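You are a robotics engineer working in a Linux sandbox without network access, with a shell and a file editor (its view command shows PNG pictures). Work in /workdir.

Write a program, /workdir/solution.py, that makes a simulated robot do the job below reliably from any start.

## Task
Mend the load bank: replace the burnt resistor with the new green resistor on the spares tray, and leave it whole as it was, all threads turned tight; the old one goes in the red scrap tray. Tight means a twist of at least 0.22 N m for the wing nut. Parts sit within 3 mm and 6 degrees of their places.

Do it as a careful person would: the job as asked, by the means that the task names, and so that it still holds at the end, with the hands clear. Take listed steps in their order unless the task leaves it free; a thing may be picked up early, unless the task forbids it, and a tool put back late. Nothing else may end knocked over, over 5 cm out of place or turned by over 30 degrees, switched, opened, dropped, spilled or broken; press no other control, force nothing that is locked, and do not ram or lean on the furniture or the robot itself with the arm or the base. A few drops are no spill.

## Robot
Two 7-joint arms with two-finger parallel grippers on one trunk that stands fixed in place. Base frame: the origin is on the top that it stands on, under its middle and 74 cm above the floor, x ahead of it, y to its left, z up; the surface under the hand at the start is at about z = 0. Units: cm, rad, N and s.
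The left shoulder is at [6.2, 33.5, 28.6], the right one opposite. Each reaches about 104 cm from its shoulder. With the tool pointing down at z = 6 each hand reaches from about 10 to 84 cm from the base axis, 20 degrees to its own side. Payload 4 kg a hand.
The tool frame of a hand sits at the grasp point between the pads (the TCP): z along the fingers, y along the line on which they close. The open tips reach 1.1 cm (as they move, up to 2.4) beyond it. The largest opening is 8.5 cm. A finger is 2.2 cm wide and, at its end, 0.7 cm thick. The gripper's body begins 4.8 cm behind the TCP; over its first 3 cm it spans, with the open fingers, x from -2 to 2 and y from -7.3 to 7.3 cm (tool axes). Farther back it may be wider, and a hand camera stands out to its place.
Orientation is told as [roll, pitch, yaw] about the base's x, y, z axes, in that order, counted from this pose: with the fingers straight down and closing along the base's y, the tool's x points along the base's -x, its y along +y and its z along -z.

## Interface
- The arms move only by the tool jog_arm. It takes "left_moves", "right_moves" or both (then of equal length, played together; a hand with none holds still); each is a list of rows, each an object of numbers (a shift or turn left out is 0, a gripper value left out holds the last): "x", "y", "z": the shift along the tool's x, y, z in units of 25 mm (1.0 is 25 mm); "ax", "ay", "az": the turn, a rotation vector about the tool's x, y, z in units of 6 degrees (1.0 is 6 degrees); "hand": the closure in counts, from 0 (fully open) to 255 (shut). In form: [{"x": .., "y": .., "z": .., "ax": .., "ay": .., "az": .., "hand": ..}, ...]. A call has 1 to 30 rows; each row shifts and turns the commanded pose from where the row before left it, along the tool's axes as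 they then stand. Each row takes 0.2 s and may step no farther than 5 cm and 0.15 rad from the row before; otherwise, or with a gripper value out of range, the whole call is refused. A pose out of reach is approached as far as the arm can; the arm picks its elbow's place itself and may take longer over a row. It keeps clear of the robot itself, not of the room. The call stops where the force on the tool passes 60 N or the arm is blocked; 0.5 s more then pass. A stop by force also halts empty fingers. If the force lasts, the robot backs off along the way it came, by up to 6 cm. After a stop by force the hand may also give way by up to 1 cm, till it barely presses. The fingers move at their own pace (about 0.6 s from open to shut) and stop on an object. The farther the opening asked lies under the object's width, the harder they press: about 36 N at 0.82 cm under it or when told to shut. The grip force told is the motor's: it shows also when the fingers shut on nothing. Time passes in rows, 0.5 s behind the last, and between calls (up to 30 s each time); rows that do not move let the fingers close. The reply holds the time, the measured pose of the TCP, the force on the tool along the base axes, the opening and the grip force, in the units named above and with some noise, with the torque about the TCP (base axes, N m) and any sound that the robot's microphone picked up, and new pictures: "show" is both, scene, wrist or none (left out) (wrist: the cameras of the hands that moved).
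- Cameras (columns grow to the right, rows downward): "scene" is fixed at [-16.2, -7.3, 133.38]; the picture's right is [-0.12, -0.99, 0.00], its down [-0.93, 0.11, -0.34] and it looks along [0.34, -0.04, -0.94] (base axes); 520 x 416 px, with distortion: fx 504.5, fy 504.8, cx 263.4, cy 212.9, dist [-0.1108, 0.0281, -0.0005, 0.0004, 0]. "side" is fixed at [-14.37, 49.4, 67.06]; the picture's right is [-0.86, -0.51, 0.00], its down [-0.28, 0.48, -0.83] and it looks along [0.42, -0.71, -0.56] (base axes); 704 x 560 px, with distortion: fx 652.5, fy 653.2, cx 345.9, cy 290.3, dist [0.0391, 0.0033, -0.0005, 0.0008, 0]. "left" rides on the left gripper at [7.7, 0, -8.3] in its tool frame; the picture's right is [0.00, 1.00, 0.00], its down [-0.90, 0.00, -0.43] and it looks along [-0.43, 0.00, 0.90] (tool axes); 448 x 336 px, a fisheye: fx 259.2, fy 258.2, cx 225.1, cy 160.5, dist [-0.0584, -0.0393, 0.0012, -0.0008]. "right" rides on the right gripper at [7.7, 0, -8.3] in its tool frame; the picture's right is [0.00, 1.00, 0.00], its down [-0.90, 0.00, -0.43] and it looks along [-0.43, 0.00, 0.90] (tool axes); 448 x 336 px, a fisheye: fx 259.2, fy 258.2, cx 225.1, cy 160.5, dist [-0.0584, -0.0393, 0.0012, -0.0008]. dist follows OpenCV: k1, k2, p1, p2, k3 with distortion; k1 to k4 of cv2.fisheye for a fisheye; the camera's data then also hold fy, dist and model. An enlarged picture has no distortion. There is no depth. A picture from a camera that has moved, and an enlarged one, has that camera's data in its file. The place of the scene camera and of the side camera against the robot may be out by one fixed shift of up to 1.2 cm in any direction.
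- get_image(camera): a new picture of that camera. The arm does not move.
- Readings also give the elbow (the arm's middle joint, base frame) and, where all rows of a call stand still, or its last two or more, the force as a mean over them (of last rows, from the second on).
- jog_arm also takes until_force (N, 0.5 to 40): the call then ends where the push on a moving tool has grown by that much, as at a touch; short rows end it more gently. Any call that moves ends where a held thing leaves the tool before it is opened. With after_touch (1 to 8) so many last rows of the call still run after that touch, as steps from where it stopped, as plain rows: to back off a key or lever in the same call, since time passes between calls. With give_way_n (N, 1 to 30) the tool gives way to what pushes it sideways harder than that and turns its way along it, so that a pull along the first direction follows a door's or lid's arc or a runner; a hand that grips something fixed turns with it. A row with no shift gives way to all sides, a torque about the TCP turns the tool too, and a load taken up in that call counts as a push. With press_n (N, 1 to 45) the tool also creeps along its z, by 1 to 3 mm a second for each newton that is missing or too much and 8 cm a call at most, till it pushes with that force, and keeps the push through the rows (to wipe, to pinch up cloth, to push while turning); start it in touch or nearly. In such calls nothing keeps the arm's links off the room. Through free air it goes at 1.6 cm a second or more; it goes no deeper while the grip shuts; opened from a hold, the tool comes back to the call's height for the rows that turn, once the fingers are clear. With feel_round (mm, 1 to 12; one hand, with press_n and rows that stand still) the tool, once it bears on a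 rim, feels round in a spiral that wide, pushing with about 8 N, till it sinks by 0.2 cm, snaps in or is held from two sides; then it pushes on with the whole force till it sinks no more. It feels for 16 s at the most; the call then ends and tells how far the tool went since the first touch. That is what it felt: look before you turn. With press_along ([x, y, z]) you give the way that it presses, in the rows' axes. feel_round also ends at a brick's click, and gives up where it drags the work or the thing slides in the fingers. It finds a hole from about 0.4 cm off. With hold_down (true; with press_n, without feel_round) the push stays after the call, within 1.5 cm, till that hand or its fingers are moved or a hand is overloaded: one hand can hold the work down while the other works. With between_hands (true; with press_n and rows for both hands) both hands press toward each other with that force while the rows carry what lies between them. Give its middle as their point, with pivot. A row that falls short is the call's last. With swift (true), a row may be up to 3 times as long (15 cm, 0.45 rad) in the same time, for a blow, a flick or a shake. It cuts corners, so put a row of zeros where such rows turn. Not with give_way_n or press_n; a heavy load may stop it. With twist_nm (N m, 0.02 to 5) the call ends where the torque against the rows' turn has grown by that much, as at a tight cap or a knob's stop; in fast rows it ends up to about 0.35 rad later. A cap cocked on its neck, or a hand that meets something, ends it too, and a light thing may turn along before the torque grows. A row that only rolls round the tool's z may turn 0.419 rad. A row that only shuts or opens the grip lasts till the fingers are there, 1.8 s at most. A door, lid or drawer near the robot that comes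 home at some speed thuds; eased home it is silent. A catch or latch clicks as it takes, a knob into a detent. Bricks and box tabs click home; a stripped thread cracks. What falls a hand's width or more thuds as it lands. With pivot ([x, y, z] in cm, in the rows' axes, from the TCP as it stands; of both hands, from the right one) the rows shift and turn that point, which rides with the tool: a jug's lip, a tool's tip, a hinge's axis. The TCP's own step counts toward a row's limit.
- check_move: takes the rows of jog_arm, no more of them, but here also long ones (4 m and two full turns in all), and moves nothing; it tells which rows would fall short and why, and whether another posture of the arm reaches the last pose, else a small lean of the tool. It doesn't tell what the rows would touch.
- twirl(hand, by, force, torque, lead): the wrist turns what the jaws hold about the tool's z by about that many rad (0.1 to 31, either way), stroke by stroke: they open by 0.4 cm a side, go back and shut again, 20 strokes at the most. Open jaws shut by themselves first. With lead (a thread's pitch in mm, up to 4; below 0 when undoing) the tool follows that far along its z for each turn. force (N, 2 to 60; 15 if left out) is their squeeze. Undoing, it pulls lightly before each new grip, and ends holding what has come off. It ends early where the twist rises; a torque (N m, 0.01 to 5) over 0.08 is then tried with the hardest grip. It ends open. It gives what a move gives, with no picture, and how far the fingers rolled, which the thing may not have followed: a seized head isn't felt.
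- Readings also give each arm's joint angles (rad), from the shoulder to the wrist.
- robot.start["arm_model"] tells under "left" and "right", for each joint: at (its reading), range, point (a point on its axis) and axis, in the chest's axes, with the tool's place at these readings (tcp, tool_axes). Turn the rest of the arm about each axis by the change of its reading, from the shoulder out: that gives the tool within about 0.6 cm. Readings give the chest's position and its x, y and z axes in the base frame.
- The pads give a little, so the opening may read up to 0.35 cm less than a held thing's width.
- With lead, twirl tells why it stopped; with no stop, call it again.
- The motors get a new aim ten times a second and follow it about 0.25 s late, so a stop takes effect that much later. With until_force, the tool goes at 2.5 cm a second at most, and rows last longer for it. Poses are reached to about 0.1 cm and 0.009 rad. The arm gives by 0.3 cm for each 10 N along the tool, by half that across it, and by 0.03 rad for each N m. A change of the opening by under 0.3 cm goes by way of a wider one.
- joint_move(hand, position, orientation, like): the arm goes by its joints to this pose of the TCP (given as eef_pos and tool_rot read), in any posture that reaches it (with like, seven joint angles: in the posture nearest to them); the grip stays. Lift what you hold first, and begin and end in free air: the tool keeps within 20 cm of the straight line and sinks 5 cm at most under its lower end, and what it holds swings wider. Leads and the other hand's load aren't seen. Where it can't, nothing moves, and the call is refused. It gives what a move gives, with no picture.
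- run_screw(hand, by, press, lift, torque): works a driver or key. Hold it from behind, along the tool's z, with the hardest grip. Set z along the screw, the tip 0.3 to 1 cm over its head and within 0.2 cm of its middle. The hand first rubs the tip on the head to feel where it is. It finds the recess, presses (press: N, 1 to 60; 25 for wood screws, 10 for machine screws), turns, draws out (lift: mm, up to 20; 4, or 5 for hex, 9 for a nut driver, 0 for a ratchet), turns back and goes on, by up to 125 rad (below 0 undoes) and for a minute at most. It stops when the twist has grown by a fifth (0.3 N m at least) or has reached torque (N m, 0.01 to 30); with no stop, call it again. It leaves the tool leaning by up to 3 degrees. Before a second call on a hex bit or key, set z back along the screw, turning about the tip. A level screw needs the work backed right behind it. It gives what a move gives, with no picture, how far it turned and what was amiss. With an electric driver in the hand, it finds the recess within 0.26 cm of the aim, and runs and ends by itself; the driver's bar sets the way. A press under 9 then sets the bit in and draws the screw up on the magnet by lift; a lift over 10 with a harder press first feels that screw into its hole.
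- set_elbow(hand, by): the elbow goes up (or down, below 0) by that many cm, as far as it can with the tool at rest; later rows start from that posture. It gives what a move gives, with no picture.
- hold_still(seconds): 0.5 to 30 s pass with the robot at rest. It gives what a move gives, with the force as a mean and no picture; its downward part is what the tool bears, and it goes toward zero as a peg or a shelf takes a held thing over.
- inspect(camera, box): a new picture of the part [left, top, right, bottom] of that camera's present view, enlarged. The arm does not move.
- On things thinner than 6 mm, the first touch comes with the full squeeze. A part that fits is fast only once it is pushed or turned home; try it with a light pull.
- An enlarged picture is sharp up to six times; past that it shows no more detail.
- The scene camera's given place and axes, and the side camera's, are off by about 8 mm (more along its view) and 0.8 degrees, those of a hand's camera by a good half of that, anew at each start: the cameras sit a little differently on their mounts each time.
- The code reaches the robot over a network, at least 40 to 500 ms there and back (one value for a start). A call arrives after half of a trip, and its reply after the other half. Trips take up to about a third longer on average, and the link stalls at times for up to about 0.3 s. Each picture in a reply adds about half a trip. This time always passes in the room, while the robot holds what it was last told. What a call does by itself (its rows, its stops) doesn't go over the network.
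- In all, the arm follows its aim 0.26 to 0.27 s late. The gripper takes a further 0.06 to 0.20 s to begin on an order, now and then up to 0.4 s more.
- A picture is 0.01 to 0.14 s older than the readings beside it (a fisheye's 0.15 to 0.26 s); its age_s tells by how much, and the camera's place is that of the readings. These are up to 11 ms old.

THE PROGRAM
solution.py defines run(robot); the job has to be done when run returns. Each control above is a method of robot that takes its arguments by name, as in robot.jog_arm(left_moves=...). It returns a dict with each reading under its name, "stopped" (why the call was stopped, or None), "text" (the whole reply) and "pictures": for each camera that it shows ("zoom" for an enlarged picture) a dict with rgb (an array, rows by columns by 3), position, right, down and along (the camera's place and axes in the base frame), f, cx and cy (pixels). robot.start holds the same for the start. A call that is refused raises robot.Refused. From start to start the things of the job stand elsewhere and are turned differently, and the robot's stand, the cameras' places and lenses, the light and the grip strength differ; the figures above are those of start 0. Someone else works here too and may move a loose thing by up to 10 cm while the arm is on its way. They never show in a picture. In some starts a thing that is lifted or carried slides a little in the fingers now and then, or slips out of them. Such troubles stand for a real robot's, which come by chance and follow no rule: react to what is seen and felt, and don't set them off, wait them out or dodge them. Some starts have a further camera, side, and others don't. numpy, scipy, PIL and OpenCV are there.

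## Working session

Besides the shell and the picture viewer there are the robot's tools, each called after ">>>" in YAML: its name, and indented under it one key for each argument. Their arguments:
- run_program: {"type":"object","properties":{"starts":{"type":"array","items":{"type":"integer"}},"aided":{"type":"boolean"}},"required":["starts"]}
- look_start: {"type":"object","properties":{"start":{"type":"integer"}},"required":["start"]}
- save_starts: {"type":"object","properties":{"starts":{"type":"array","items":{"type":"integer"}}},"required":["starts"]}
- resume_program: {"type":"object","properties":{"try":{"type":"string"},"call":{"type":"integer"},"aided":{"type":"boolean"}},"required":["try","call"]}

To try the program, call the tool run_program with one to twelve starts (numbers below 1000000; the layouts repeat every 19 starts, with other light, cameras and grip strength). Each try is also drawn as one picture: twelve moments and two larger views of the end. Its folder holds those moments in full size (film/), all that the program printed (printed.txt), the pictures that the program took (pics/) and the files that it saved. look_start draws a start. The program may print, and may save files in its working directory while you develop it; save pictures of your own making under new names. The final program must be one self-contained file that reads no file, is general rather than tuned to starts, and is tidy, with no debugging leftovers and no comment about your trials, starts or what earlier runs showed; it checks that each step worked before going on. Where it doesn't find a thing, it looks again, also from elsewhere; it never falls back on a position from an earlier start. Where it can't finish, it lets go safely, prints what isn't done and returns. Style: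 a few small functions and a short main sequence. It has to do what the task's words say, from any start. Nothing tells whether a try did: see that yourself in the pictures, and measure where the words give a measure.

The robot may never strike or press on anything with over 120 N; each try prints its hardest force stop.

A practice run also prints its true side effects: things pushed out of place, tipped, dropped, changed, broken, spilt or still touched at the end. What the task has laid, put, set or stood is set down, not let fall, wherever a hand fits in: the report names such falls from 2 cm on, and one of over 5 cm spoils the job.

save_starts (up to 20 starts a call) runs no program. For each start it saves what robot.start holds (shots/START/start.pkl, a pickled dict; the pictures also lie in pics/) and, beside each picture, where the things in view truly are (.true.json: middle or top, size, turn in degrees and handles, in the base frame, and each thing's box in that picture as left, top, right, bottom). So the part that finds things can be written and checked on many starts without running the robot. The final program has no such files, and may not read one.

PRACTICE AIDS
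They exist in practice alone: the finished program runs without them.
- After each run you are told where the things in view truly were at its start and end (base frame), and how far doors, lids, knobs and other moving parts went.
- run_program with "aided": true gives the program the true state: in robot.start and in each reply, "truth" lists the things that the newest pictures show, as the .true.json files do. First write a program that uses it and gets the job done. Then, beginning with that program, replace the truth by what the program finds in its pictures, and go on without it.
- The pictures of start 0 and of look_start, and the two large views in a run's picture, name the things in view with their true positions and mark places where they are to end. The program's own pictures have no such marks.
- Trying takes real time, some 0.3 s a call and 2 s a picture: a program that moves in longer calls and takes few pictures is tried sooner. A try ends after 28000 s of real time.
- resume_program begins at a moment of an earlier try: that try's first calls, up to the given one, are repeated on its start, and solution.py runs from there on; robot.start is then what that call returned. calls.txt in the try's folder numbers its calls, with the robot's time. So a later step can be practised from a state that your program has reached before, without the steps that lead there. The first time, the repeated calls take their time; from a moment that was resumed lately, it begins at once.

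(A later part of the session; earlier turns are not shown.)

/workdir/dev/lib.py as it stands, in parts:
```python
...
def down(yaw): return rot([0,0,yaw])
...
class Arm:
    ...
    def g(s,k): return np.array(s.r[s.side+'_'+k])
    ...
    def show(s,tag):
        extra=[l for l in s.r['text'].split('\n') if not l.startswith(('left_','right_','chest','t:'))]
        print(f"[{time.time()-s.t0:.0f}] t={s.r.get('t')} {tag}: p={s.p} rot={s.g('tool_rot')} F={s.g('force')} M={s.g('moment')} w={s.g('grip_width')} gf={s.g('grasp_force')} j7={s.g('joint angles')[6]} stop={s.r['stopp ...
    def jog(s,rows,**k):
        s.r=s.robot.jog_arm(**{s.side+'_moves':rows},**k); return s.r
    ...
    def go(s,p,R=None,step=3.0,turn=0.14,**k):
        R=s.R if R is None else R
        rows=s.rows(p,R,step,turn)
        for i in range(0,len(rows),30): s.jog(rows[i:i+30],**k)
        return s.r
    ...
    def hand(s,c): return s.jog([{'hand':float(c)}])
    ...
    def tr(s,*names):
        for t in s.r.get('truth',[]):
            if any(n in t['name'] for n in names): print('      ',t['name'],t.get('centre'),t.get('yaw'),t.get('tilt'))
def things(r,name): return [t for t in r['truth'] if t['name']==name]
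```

View /workdir/view/a.png

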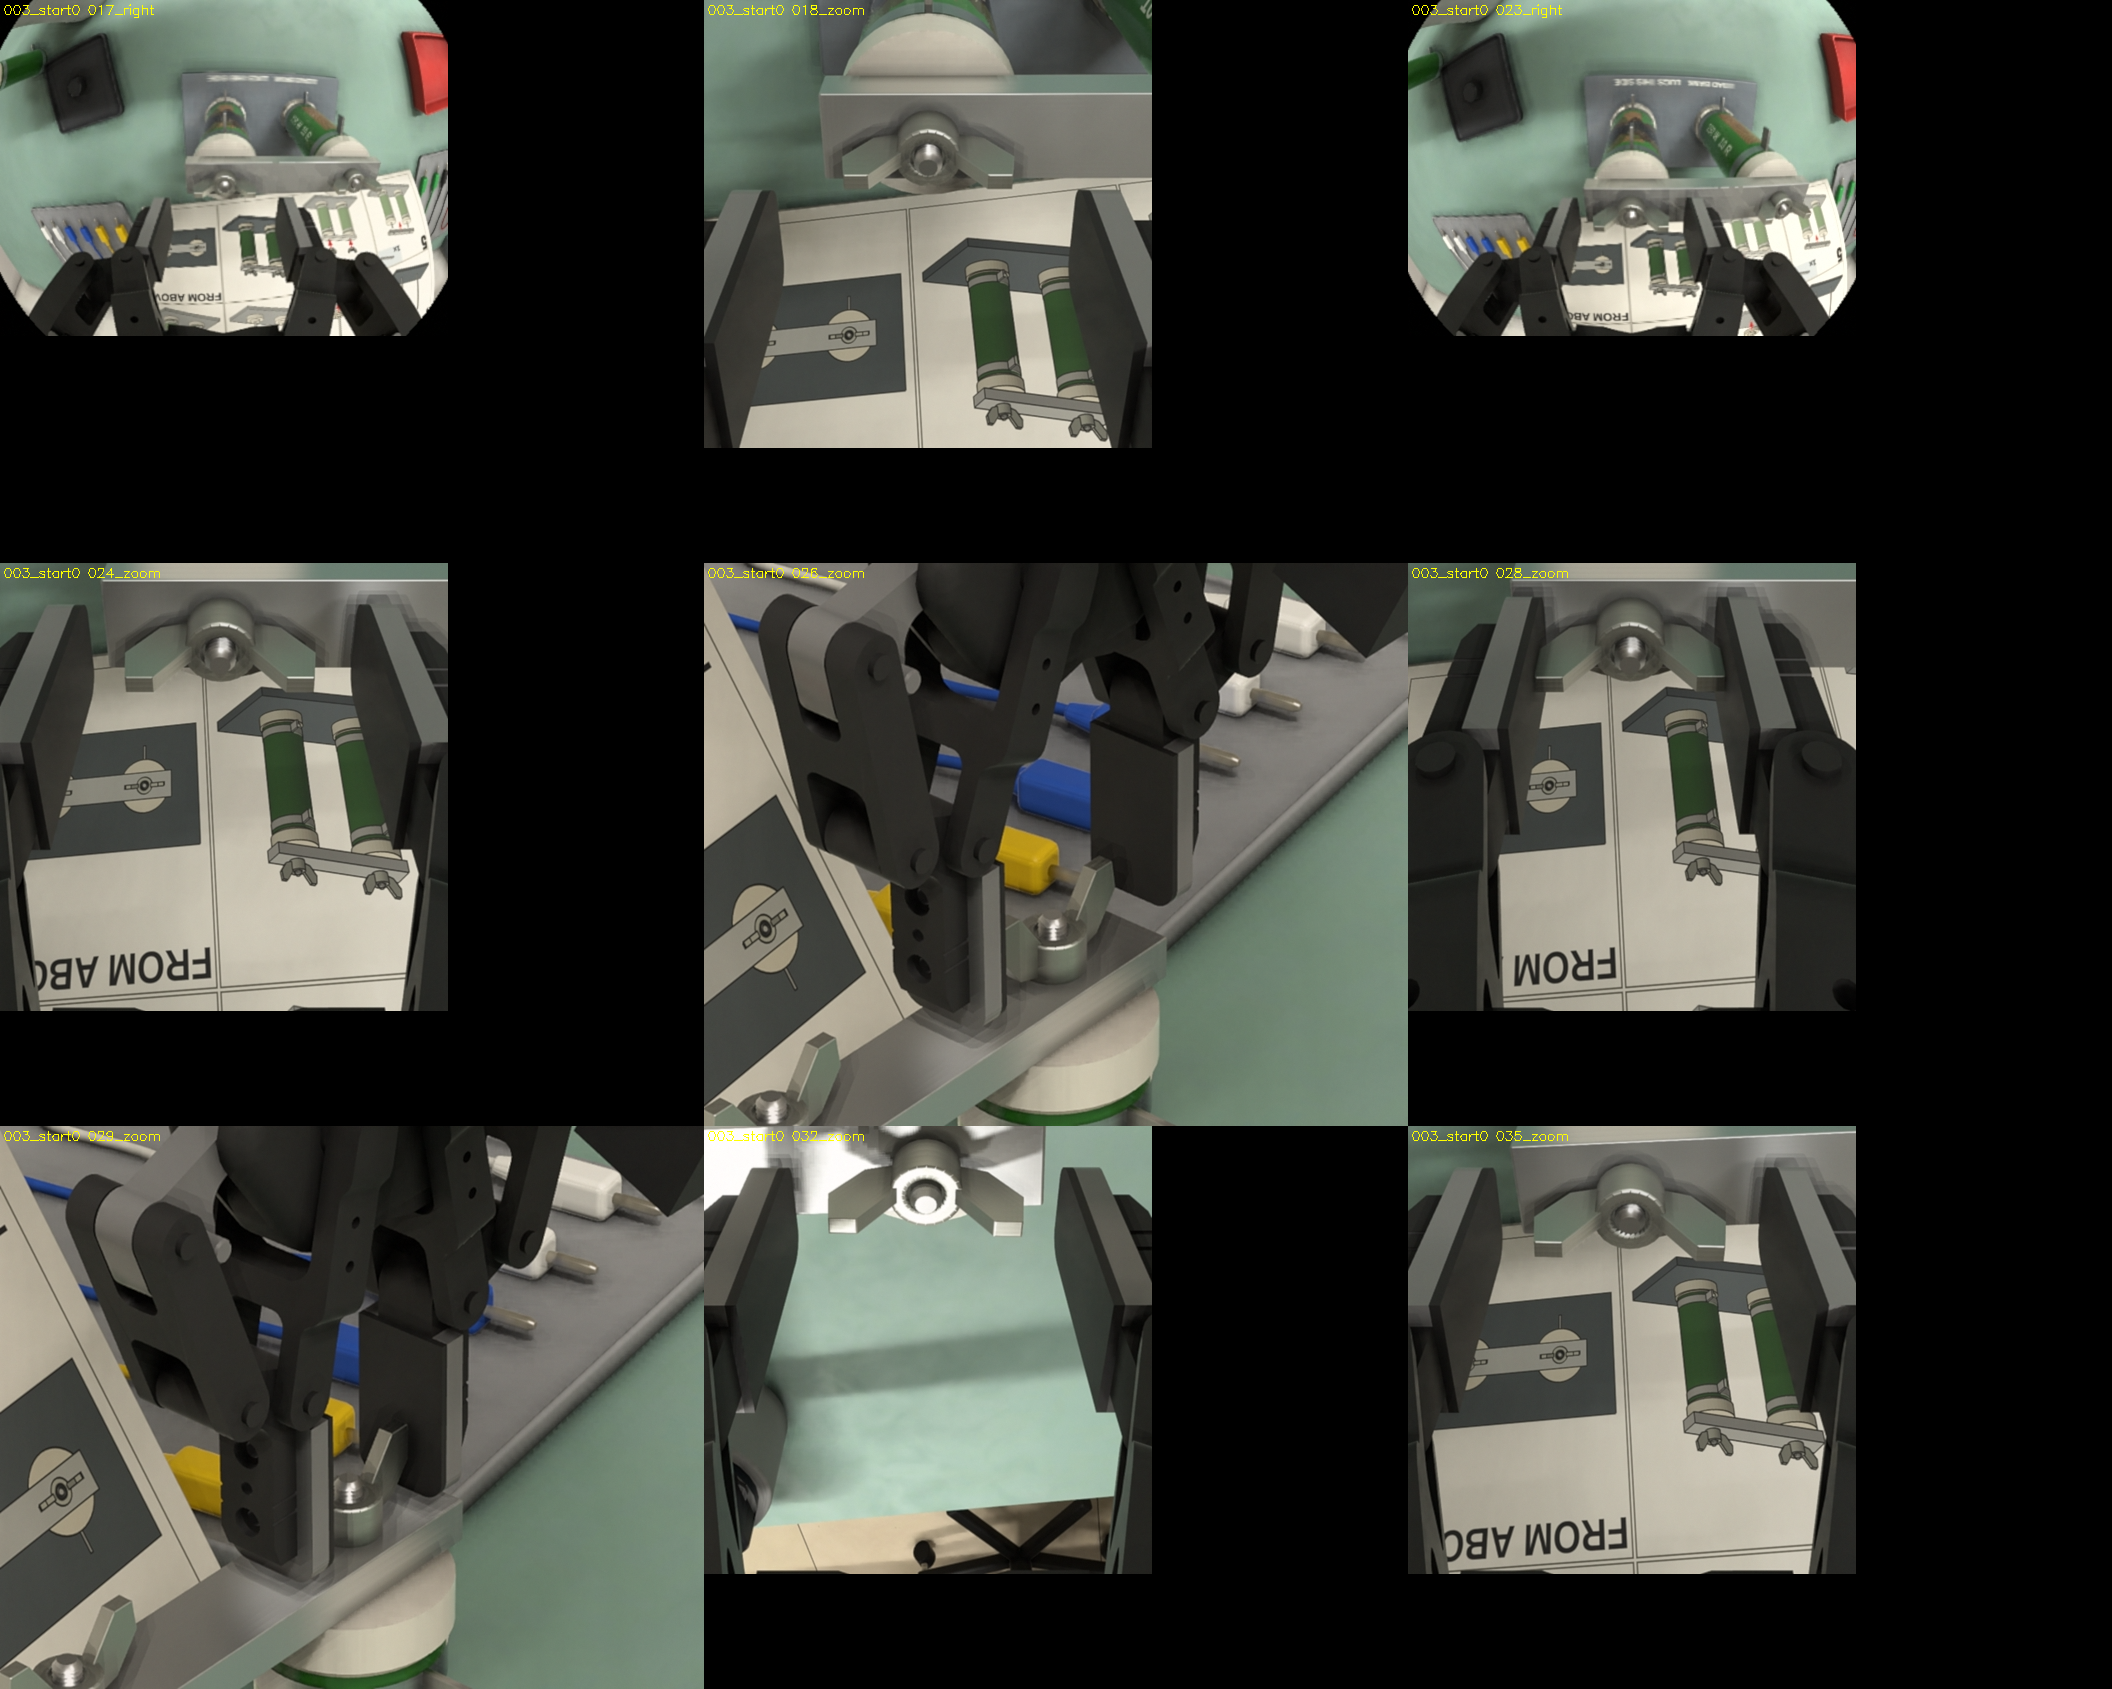

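View /workdir/runs/003_start0/film.png

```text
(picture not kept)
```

```bash
cd /workdir; cat > solution.py <<'E'
import sys; sys.path.insert(0,'/workdir/dev')
from lib import *
def run(robot):
    print('wall',time.time()%10000)
    a=Arm(robot); L=Arm(robot,'left')
    L.go([35,40,35]); L.show('park')
    a.r=L.r
    nut=things(robot.start,'wing nut')[1]
    c=np.array(nut['centre']); yaw=np.radians(nut['yaw']+90)
    a.go([c[0],c[1],32],down(1.5)); a.show('above'); print(a.g('joint angles'),a.g('elbow'))
    j7=a.g('joint angles')[6]
    y0=1.5-j7-np.pi/2
    yaw=yaw+np.round((y0-yaw)/np.pi)*np.pi
    a.hand(110)
    a.go([c[0],c[1],21],down(yaw)); a.show('near'); print(a.g('joint angles'),a.g('elbow'))
    for k in range(2):
        a.jog([{'az':-3.75}]*8); a.show('free turn'); print(a.g('joint angles'),a.g('elbow'))
        a.jog([{'az':3.75}]*8); a.show('free back'); print(a.g('joint angles'),a.g('elbow'))
    a.go([c[0],c[1],18.2],down(yaw)); a.show('at')
    a.go([c[0],c[1],18.2],down(yaw)); a.show('at')
    for k in range(4):
        a.jog([{'hand':160}]+[{'az':-3.75,'z':-0.05/8/2.5}]*8); a.show('turn'); a.tr('nut','base')
        a.jog([{'hand':115}]+[{'az':3.75}]*8); a.show('back'); print(a.g('joint angles'),a.g('elbow'))
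    print('wall',time.time()%10000)
E
```

```text
(no output)
```

>>> run_program:
  starts: [0,12,15,3]
  aided: true

```text
start 0: the program ran to its end; ended at 57 s after 18 calls; force stops 0; side effects: none; picture: runs/004_start0/film.png
truly, at the start (base frame, cm): load bank base middle [27.6, -13.7, 8.4], turned -99.0 degrees; ceramic bush middle [28.3, -9.5, 2.2], turned -99.0 degrees; green resistor middle [27.6, -9.4, 7.9], turned -99.0 degrees; ceramic bush middle [28.3, -9.5, 13.6], turned -99.0 degrees; ceramic bush middle [27.0, -17.8, 2.2], turned -99.0 degrees; green resistor middle [12.4, -42.9, 5.5], turned -81.0 degrees; ceramic bush middle [27.0, -17.8, 13.6], turned -99.0 degrees; clamp bar middle [27.6, -13.7, 15.0], turned -99.0 degrees; wing nut middle [28.3, -9.5, 16.4], turned -99.0 degrees; wing nut middle [27.0, -17.8, 16.4], turned -99.0 degrees; burnt resistor middle [26.3, -17.7, 7.9], turned -99.0 degrees; red scrap tray inside top [21.7, 17.3, 0.5], turned -80.0 degrees; load bank leaflet middle [48.3, -10.9, 13.3], turned -91.0 degrees; green patch lead middle [52.7, 16.6, 0.8]; green banana plug middle [42.2, 14.6, 1.2], turned -90.0 degrees; green banana plug middle [42.2, 18.6, 1.2], turned -90.0 degrees
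truly, at the end (base frame, cm): load bank base middle [27.6, -13.7, 8.4], turned -99.0 degrees; ceramic bush middle [28.3, -9.5, 2.2], turned -99.0 degrees; green resistor middle [27.6, -9.4, 7.9], turned -99.0 degrees; ceramic bush middle [28.3, -9.5, 13.6], turned -99.0 degrees; ceramic bush middle [27.0, -17.8, 2.2], turned -99.0 degrees; green resistor middle [12.4, -42.9, 5.5], turned -81.0 degrees; ceramic bush middle [27.0, -17.8, 13.6], turned -99.0 degrees; clamp bar middle [27.6, -13.7, 15.0], turned -99.0 degrees; wing nut middle [28.3, -9.5, 16.4], turned -99.0 degrees; wing nut middle [27.0, -17.8, 16.6], turned -106.0 degrees; burnt resistor middle [26.3, -17.7, 7.9], turned -99.0 degrees; red scrap tray inside top [21.7, 17.3, 0.5], turned -80.0 degrees; load bank leaflet middle [48.3, -10.9, 13.3], turned -91.0 degrees; spares tray middle [19.4, -35.4, 1.1], turned -88.0 degrees; yellow banana plug middle [42.2, -36.6, 1.2], turned -90.0 degrees; yellow banana plug middle [42.2, -40.6, 1.2], turned -90.0 degrees
.152] F=[ 2.7 -0.5 -1.5] M=[ 0.   -0.05 -0.02] w=3.59 gf=10.3 j7=1.7 stop=None ["right joints allow a turn about the tool's z of: [5.236, -2.443]"]
       load bank base [27.6, -13.7, 8.4] -99.0 0
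       wing nut [28.3, -9.5, 16.4] -99.0 0
       wing nut [27.0, -17.8, 16.4] 80.0 0
[49] t=35.8 back: p=[ 26.84 -17.84  18.36] rot=[-0.003  0.004  2.988] F=[ 0.2 -0.8 -0.6] M=[ 0.05 -0.02 -0.03] w=4.65 gf=0.0 j7=-0.777 stop=None ["right joints allow a turn about the tool's z of: [2.269, -3.84]"]
[ 0.613  0.059 -0.009  2.255  0.     0.822 -0.777] [  8.19 -32.05  70.62]
[63] t=39.3 turn: p=[ 27.06 -17.86  18.45] rot=[ 0.005 -0.005 -0.15 ] F=[ 2.3 -1.4 -0.7] M=[ 0.08 -0.05 -0.05] w=3.62 gf=10.8 j7=1.573 stop=None ["right joints allow a turn about the tool's z of: [5.236, -2.443]"]
       load bank base [27.6, -13.7, 8.4] -99.0 0
       wing nut [28.3, -9.5, 16.4] -99.0 0
       wing nut [27.0, -17.8, 16.5] -102.0 0
[69] t=43.2 back: p=[ 26.88 -17.82  18.42] rot=[-0.006  0.005  2.986] F=[-0.8 -0.2 -1.4] M=[-0.03 -0.01 -0.01] w=4.69 gf=0.0 j7=-0.792 stop=None ["right joints allow a turn about the tool's z of: [2.269, -3.84]"]
[ 0.504  0.061 -0.126  2.251  0.01   0.824 -0.792] [  8.53 -32.42  70.63]
[81] t=46.7 turn: p=[ 26.98 -17.83  18.57] rot=[ 0.005 -0.009 -0.15 ] F=[ 3.4 -0.7 -0.6] M=[ 0.07 -0.05  0.01] w=3.59 gf=10.1 j7=1.482 stop=None ["right joints allow a turn about the tool's z of: [5.236, -2.443]"]
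       load bank base [27.6, -13.7, 8.4] -99.0 0
       wing nut [28.3, -9.5, 16.4] -99.0 0
       wing nut [27.0, -17.8, 16.5] 76.0 0
[86] t=50.1 back: p=[ 26.89 -17.83  18.49] rot=[-0.006  0.003  2.985] F=[-0.6  0.1 -0.1] M=[0.   0.03 0.  ] w=4.7 gf=0.0 j7=-0.81 stop=None ["right joints allow a turn about the tool's z of: [2.269, -3.84]"]
[ 0.347  0.066 -0.29   2.244  0.026  0.827 -0.81 ] [  8.8  -32.83  70.4 ]
[98] t=53.8 turn: p=[ 27.01 -17.82  18.64] rot=[ 0.002 -0.011 -0.148] F=[ 1.9 -2.4  1.1] M=[-0.01  0.   -0.02] w=3.59 gf=10.4 j7=1.464 stop=None ["right joints allow a turn about the tool's z of: [5.236, -2.443]"]
       load bank base [27.6, -13.7, 8.4] -99.0 0
       wing nut [28.3, -9.5, 16.4] -99.0 0
       wing nut [27.0, -17.8, 16.6] -106.0 0
[104] t=57.2 back: p=[ 26.86 -17.83  18.57] rot=[-0.003  0.005  2.984] F=[-0.5  0.2 -0.1] M=[ 0.03  0.   -0.01] w=4.68 gf=0.1 j7=-0.817 stop=None ["right joints allow a turn about the tool's z of: [2.269, -3.84]"]
[ 0.318  0.066 -0.321  2.243  0.03   0.831 -0.817] [  8.86 -32.78  70.72]
wall 9408.15031838417

start 12: the program ran to its end; ended at 62 s after 18 calls; force stops 0; side effects: none; picture: runs/004_start12/film.png
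truly, at the start (base frame, cm): load bank base middle [53.7, -59.7, 8.4], turned 4.0 degrees; ceramic bush middle [49.5, -60.0, 2.2], turned 4.0 degrees; green resistor middle [49.5, -60.7, 7.9], turned 4.0 degrees; ceramic bush middle [49.5, -60.0, 13.6], turned 4.0 degrees; ceramic bush middle [57.9, -59.4, 2.2], turned 4.0 degrees; green resistor middle [64.4, -74.8, 5.5], turned 25.0 degrees; ceramic bush middle [57.9, -59.4, 13.6], turned 4.0 degrees; clamp bar middle [53.7, -59.7, 15.0], turned 4.0 degrees; wing nut middle [49.5, -60.0, 16.4], turned 4.0 degrees; wing nut middle [57.9, -59.4, 16.4], turned 4.0 degrees; burnt resistor middle [57.9, -60.1, 7.9], turned 4.0 degrees; red scrap tray inside top [45.0, -36.7, 0.5], turned -24.0 degrees; red banana plug middle [48.4, -9.9, 1.2], turned -45.0 degrees; red banana plug middle [51.2, -12.7, 1.2], turned -45.0 degrees; grey t-shirt middle [31.7, -2.2, 2.9]; black banana plug middle [53.7, -15.3, 1.2], turned -45.0 degrees
truly, at the end (base frame, cm): load bank base middle [53.7, -59.7, 8.4], turned 4.0 degrees; ceramic bush middle [49.5, -60.0, 2.2], turned 4.0 degrees; green resistor middle [49.5, -60.7, 7.9], turned 4.0 degrees; ceramic bush middle [49.5, -60.0, 13.6], turned 4.0 degrees; ceramic bush middle [57.9, -59.4, 2.2], turned 4.0 degrees; green resistor middle [64.4, -74.8, 5.5], turned 25.0 degrees; ceramic bush middle [57.9, -59.4, 13.6], turned 4.0 degrees; clamp bar middle [53.7, -59.7, 15.0], turned 4.0 degrees; wing nut middle [49.5, -60.0, 16.4], turned 4.0 degrees; wing nut middle [57.9, -59.4, 16.6], turned -105.0 degrees; burnt resistor middle [57.9, -60.1, 7.9], turned 4.0 degrees; red scrap tray inside top [45.0, -36.7, 0.5], turned -24.0 degrees; red scrap tray middle [45.0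, -36.7, 1.8], turned -24.0 degrees; spares tray middle [81.3, -74.0, 1.1], turned -65.0 degrees; load bank leaflet middle [84.1, -37.5, 13.3], turned -45.0 degrees; green banana plug middle [61.9, -23.5, 1.2], turned -45.0 degrees
5  0.002  1.637] F=[ 0.1  0.1 -0.1] M=[ 0.01  0.02 -0.04] w=4.69 gf=0.1 j7=-0.463 stop=None ["right joints allow a turn about the tool's z of: [2.618, -4.538]", 'stops so far: 1']
[ 0.047  0.995  1.262  1.192 -0.93   1.531 -0.463] [ 41.52 -32.29  51.04]
[71] t=43.3 turn: p=[ 57.88 -59.41  18.36] rot=[ 0.002 -0.002 -1.503] F=[-1.6 -1.4 -0.2] M=[-0.02  0.07  0.  ] w=3.56 gf=14.8 j7=1.599 stop=None ["right joints allow a turn about the tool's z of: [5.585, -1.571]", 'stops so far: 1']
       load bank base [53.7, -59.7, 8.4] 4.0 0
       wing nut [49.5, -60.0, 16.4] 4.0 0
       wing nut [57.9, -59.4, 16.5] -2.0 0
[77] t=47.0 back: p=[ 57.99 -59.27  18.42] rot=[-0.004 -0.002  1.641] F=[-0.3 -0.4  0.3] M=[ 0.01 -0.01 -0.01] w=4.63 gf=0.0 j7=-0.461 stop=None ["right joints allow a turn about the tool's z of: [2.618, -4.538]", 'stops so far: 1']
[ 0.044  0.995  1.258  1.189 -0.929  1.534 -0.461] [ 41.6  -32.32  50.88]
[89] t=50.6 turn: p=[ 57.88 -59.4   18.46] rot=[ 0.002  0.    -1.496] F=[-1.8 -1.6  0.2] M=[-0.01  0.07 -0.03] w=3.65 gf=14.9 j7=1.607 stop=None ["right joints allow a turn about the tool's z of: [5.585, -1.571]", 'stops so far: 1']
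       load bank base [53.7, -59.7, 8.4] 4.0 0
       wing nut [49.5, -60.0, 16.4] 4.0 0
       wing nut [57.9, -59.4, 16.5] 176.0 0
[96] t=54.4 back: p=[ 57.94 -59.27  18.48] rot=[-0.003 -0.002  1.639] F=[-0.3 -0.9 -0.2] M=[ 0.03 -0.05 -0.02] w=4.64 gf=0.0 j7=-0.461 stop=None ["right joints allow a turn about the tool's z of: [2.618, -4.538]", 'stops so far: 1']
[ 0.044  0.993  1.258  1.189 -0.929  1.534 -0.461] [ 41.22 -32.48  50.85]
[105] t=57.6 turn: p=[ 57.92 -59.4   18.69] rot=[ 0.003 -0.005 -2.538] F=[-0.6  0.   0.5] M=[0.01 0.03 0.02] w=3.47 gf=0.0 j7=0.916 stop=stopped in row 8 (right hand): the held thing left the tool; the commanded pose is now the measured one ["right joints allow a turn about the tool's z of: [4.538, -2.443]", 'stops so far: 1', 'stopped in row 8 (right hand): the held thing left the tool; the commanded pose is now the measured one']
       load bank base [53.7, -59.7, 8.4] 4.0 0
       wing nut [49.5, -60.0, 16.4] 4.0 0
       wing nut [57.9, -59.4, 16.6] -105.0 0
[110] t=61.6 back: p=[ 57.96 -59.23  18.62] rot=[-0.009  0.005  0.604] F=[ 0.  -0.7  0. ] M=[-0.01  0.01 -0.03] w=4.63 gf=0.0 j7=-1.531 stop=None ["right joints allow a turn about the tool's z of: [1.571, -5.585]", 'stops so far: 1']
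[ 0.037  0.962  1.194  1.19  -0.864  1.494 -1.531] [ 40.85 -32.73  52.17]
wall 9410.129072189331

start 15: the program ran to its end; ended at 63 s after 18 calls; force stops 0; side effects: none; picture: runs/004_start15/film.png
truly, at the start (base frame, cm): load bank base middle [13.4, -6.8, 8.4], turned -83.0 degrees; ceramic bush middle [12.9, -2.7, 2.2], turned -83.0 degrees; green resistor middle [12.2, -2.8, 7.9], turned -83.0 degrees; ceramic bush middle [12.9, -2.7, 13.6], turned -83.0 degrees; ceramic bush middle [14.0, -11.0, 2.2], turned -83.0 degrees; green resistor middle [31.2, -10.6, 5.5], turned -48.0 degrees; ceramic bush middle [14.0, -11.0, 13.6], turned -83.0 degrees; clamp bar middle [13.4, -6.8, 15.0], turned -83.0 degrees; wing nut middle [12.9, -2.7, 16.4], turned -83.0 degrees; wing nut middle [14.0, -11.0, 16.4], turned -83.0 degrees; burnt resistor middle [13.3, -11.1, 7.9], turned -83.0 degrees; red scrap tray inside top [17.7, 17.4, 0.5], turned -111.0 degrees; load bank leaflet middle [53.6, -11.2, 13.3], turned -91.0 degrees; green banana plug middle [47.2, 14.6, 1.2], turned -90.0 degrees; green banana plug middle [47.2, 18.6, 1.2], turned -90.0 degrees; green patch lead middle [57.7, 16.6, 0.8]
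truly, at the end (base frame, cm): load bank base middle [13.4, -6.8, 8.4], turned -82.0 degrees; ceramic bush middle [12.9, -2.7, 2.2], turned -82.0 degrees; green resistor middle [12.2, -2.8, 7.9], turned -82.0 degrees; ceramic bush middle [12.9, -2.7, 13.6], turned -82.0 degrees; ceramic bush middle [14.0, -11.0, 2.2], turned -82.0 degrees; green resistor middle [31.2, -10.6, 5.5], turned -48.0 degrees; ceramic bush middle [14.0, -11.0, 13.6], turned -82.0 degrees; clamp bar middle [13.4, -6.8, 15.0], turned -82.0 degrees; wing nut middle [12.9, -2.7, 16.4], turned -82.0 degrees; wing nut middle [14.0, -11.0, 16.6], turned 150.0 degrees; burnt resistor middle [13.3, -11.1, 7.9], turned -82.0 degrees; red scrap tray inside top [17.7, 17.4, 0.5], turned -111.0 degrees; spares tray middle [23.6, -34.8, 1.1], turned -74.0 degrees; red scrap tray middle [17.7, 17.4, 1.8], turned -111.0 degrees; grey t-shirt middle [40.9, 51.0, 2.9]; red banana plug middle [47.2, 33.8, 1.2], turned -90.0 degrees
 0
       wing nut [12.9, -2.7, 16.4] -83.0 0
       wing nut [14.0, -11.0, 16.4] 95.0 0
[55] t=37.7 back: p=[ 14.05 -11.08  18.14] rot=[-0.005  0.    -3.016] F=[0.8 0.4 0. ] M=[-0.02 -0.02  0.02] w=4.69 gf=0.0 j7=-1.084 stop=None ["right joints allow a turn about the tool's z of: [1.92, -4.014]"]
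[ 1.107  0.01  -0.105  2.316 -0.002  0.81  -1.084] [  6.81 -33.04  70.68]
[70] t=42.2 turn: p=[ 14.02 -11.    18.2 ] rot=[ 0.005 -0.002  0.129] F=[ 1.4  3.1 -0.9] M=[-0.03  0.02 -0.01] w=3.59 gf=8.6 j7=2.056 stop=None ["right joints allow a turn about the tool's z of: [5.061, -0.873]"]
       load bank base [13.4, -6.8, 8.4] -83.0 0
       wing nut [12.9, -2.7, 16.4] -82.0 0
       wing nut [14.0, -11.0, 16.5] -90.0 0
[76] t=46.5 back: p=[ 14.1  -11.04  18.14] rot=[-0.005  0.    -3.021] F=[-0.1 -0.7 -0.1] M=[ 0.    0.01 -0.01] w=4.69 gf=0.1 j7=-1.089 stop=None ["right joints allow a turn about the tool's z of: [1.92, -4.014]"]
[ 0.99   0.016 -0.22   2.311  0.     0.81  -1.089] [  6.81 -33.04  70.68]
[91] t=51.1 turn: p=[ 14.05 -11.    18.22] rot=[0.009 0.005 0.133] F=[-0.3  3.7  0.2] M=[ 0.02 -0.03 -0.01] w=3.56 gf=7.9 j7=2.072 stop=None ["right joints allow a turn about the tool's z of: [5.061, -0.873]"]
       load bank base [13.4, -6.8, 8.4] -82.0 0
       wing nut [12.9, -2.7, 16.4] -82.0 0
       wing nut [14.0, -11.0, 16.5] 83.0 0
[98] t=55.4 back: p=[ 14.03 -11.05  18.28] rot=[-0.003 -0.002 -3.016] F=[-0.1  0.4  1. ] M=[0.02 0.   0.01] w=4.72 gf=0.0 j7=-1.087 stop=None ["right joints allow a turn about the tool's z of: [1.92, -4.014]"]
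[ 0.901  0.016 -0.311  2.306  0.002  0.819 -1.087] [  6.61 -32.91  70.41]
[107] t=58.4 turn: p=[ 14.06 -11.14  18.3 ] rot=[ 0.002  0.003 -1.436] F=[-0.1 -0.8 -0.1] M=[-0.02 -0.02  0.04] w=3.13 gf=0.0 j7=0.485 stop=stopped in row 6 (right hand): the held thing left the tool; the commanded pose is now the measured one ["right joints allow a turn about the tool's z of: [3.491, -2.443]", 'stopped in row 6 (right hand): the held thing left the tool; the commanded pose is now the measured one']
       load bank base [13.4, -6.8, 8.4] -82.0 0
       wing nut [12.9, -2.7, 16.4] -82.0 0
       wing nut [14.0, -11.0, 16.6] 150.0 0
[114] t=62.7 back: p=[ 14.06 -11.03  18.37] rot=[-0.004  0.     1.703] F=[ 0.1  0.1 -1.1] M=[0.01 0.01 0.  ] w=4.64 gf=0.0 j7=-2.667 stop=None ["right joints allow a turn about the tool's z of: [0.349, -5.585]"]
[ 0.871  0.017 -0.349  2.302  0.012  0.822 -2.667] [  6.41 -32.89  70.58]
wall 9413.769063472748

start 3: the program ran to its end; ended at 50 s after 18 calls; force stops 0; side effects: none; picture: runs/004_start3/film.png
truly, at the start (base frame, cm): load bank base middle [31.2, -13.8, 8.4], turned -35.0 degrees; ceramic bush middle [27.8, -11.4, 2.2], turned -35.0 degrees; green resistor middle [27.4, -11.9, 7.9], turned -35.0 degrees; ceramic bush middle [27.8, -11.4, 13.6], turned -35.0 degrees; ceramic bush middle [34.6, -16.2, 2.2], turned -35.0 degrees; green resistor middle [25.3, -40.1, 5.5], turned -42.0 degrees; ceramic bush middle [34.6, -16.2, 13.6], turned -35.0 degrees; clamp bar middle [31.2, -13.8, 15.0], turned -35.0 degrees; wing nut middle [27.8, -11.4, 16.4], turned -35.0 degrees; wing nut middle [34.6, -16.2, 16.4], turned -35.0 degrees; burnt resistor middle [34.2, -16.8, 7.9], turned -35.0 degrees; red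 scrap tray inside top [21.6, 24.3, 0.5], turned -74.0 degrees; load bank leaflet middle [53.0, -6.0, 13.3], turned -90.0 degrees; yellow banana plug middle [47.2, -31.6, 1.2], turned -90.0 degrees; spares tray middle [24.5, -30.0, 1.1], turned -90.0 degrees; yellow banana plug middle [47.2, -35.6, 1.2], turned -90.0 degrees
truly, at the end (base frame, cm): load bank base middle [31.2, -13.8, 8.4], turned -35.0 degrees; ceramic bush middle [27.8, -11.4, 2.2], turned -35.0 degrees; green resistor middle [27.4, -11.9, 7.9], turned -35.0 degrees; ceramic bush middle [27.8, -11.4, 13.6], turned -35.0 degrees; ceramic bush middle [34.6, -16.2, 2.2], turned -35.0 degrees; green resistor middle [25.3, -40.1, 5.5], turned -42.0 degrees; ceramic bush middle [34.6, -16.2, 13.6], turned -35.0 degrees; clamp bar middle [31.2, -13.8, 15.0], turned -35.0 degrees; wing nut middle [27.8, -11.4, 16.4], turned -35.0 degrees; wing nut middle [34.6, -16.2, 16.6], turned -38.0 degrees; burnt resistor middle [34.2, -16.8, 7.9], turned -35.0 degrees; red scrap tray inside top [21.6, 24.3, 0.5], turned -74.0 degrees; load bank leaflet middle [53.0, -6.0, 13.3], turned -90.0 degrees; spares tray middle [24.5, -30.0, 1.1], turned -90.0 degrees; yellow banana plug middle [47.2, -31.6, 1.2], turned -90.0 degrees; yellow banana plug middle [47.2, -35.6, 1.2], turned -90.0 degrees
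=[-1.3  2.3  0.8] M=[ 0.02  0.01 -0.04] w=3.56 gf=11.6 j7=2.414 stop=None ["right joints allow a turn about the tool's z of: [6.283, -0.873]"]
       load bank base [31.2, -13.8, 8.4] -35.0 0
       wing nut [27.8, -11.4, 16.4] -35.0 0
       wing nut [34.6, -16.2, 16.4] 143.0 0
[44] t=28.6 back: p=[ 34.6  -16.22  18.33] rot=[-0.002  0.    -2.182] F=[-0.3 -0.2  0.6] M=[0.   0.02 0.01] w=4.66 gf=0.0 j7=0.037 stop=None ["right joints allow a turn about the tool's z of: [3.316, -4.014]"]
[ 2.782 -0.361  2.079  2.079  0.396  0.922  0.037] [ 19.79 -36.69  68.38]
[55] t=32.1 turn: p=[ 34.64 -16.21  18.48] rot=[-0.002  0.     0.969] F=[ 1.4  2.2 -0.3] M=[ 0.03 -0.07  0.01] w=3.6 gf=11.7 j7=2.419 stop=None ["right joints allow a turn about the tool's z of: [6.283, -0.873]"]
       load bank base [31.2, -13.8, 8.4] -35.0 0
       wing nut [27.8, -11.4, 16.4] -35.0 0
       wing nut [34.6, -16.2, 16.5] -37.0 0
[61] t=35.8 back: p=[ 34.54 -16.3   18.4 ] rot=[ 0.002  0.    -2.183] F=[-1.3 -0.7  0.6] M=[ 0.02  0.02 -0.01] w=4.67 gf=0.0 j7=0.038 stop=None ["right joints allow a turn about the tool's z of: [3.316, -4.014]"]
[ 2.779 -0.354  2.079  2.082  0.396  0.918  0.038] [ 19.53 -36.43  68.13]
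[72] t=39.3 turn: p=[ 34.68 -16.17  18.51] rot=[-0.003  0.     0.965] F=[ 1.2  2.3 -0.2] M=[ 0.09 -0.02 -0.03] w=3.59 gf=12.3 j7=2.416 stop=None ["right joints allow a turn about the tool's z of: [6.283, -0.873]"]
       load bank base [31.2, -13.8, 8.4] -35.0 0
       wing nut [27.8, -11.4, 16.4] -35.0 0
       wing nut [34.6, -16.2, 16.5] 142.0 0
[78] t=42.8 back: p=[ 34.62 -16.26  18.52] rot=[ 0.002 -0.004 -2.181] F=[-0.3  0.7  0. ] M=[ 0.04  0.   -0.03] w=4.69 gf=0.1 j7=0.047 stop=None ["right joints allow a turn about the tool's z of: [3.316, -4.014]"]
[ 2.787 -0.353  2.089  2.075  0.389  0.925  0.047] [ 19.42 -36.48  68.39]
[89] t=46.3 turn: p=[ 34.65 -16.17  18.59] rot=[-0.002 -0.005  0.967] F=[ 2.3  2.5 -0.1] M=[ 0.06 -0.06 -0.05] w=3.62 gf=11.8 j7=2.423 stop=None ["right joints allow a turn about the tool's z of: [6.283, -0.873]"]
       load bank base [31.2, -13.8, 8.4] -35.0 0
       wing nut [27.8, -11.4, 16.4] -35.0 0
       wing nut [34.6, -16.2, 16.6] -38.0 0
[95] t=49.7 back: p=[ 34.59 -16.26  18.6 ] rot=[ 0.    -0.003 -2.183] F=[ 0.8 -0.4 -0.4] M=[-0.02  0.    0.01] w=4.67 gf=0.0 j7=0.056 stop=None ["right joints allow a turn about the tool's z of: [3.316, -4.014]"]
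[ 2.794 -0.347  2.101  2.072  0.379  0.927  0.056] [ 19.59 -36.48  68.6 ]
wall 9398.399994134903
```

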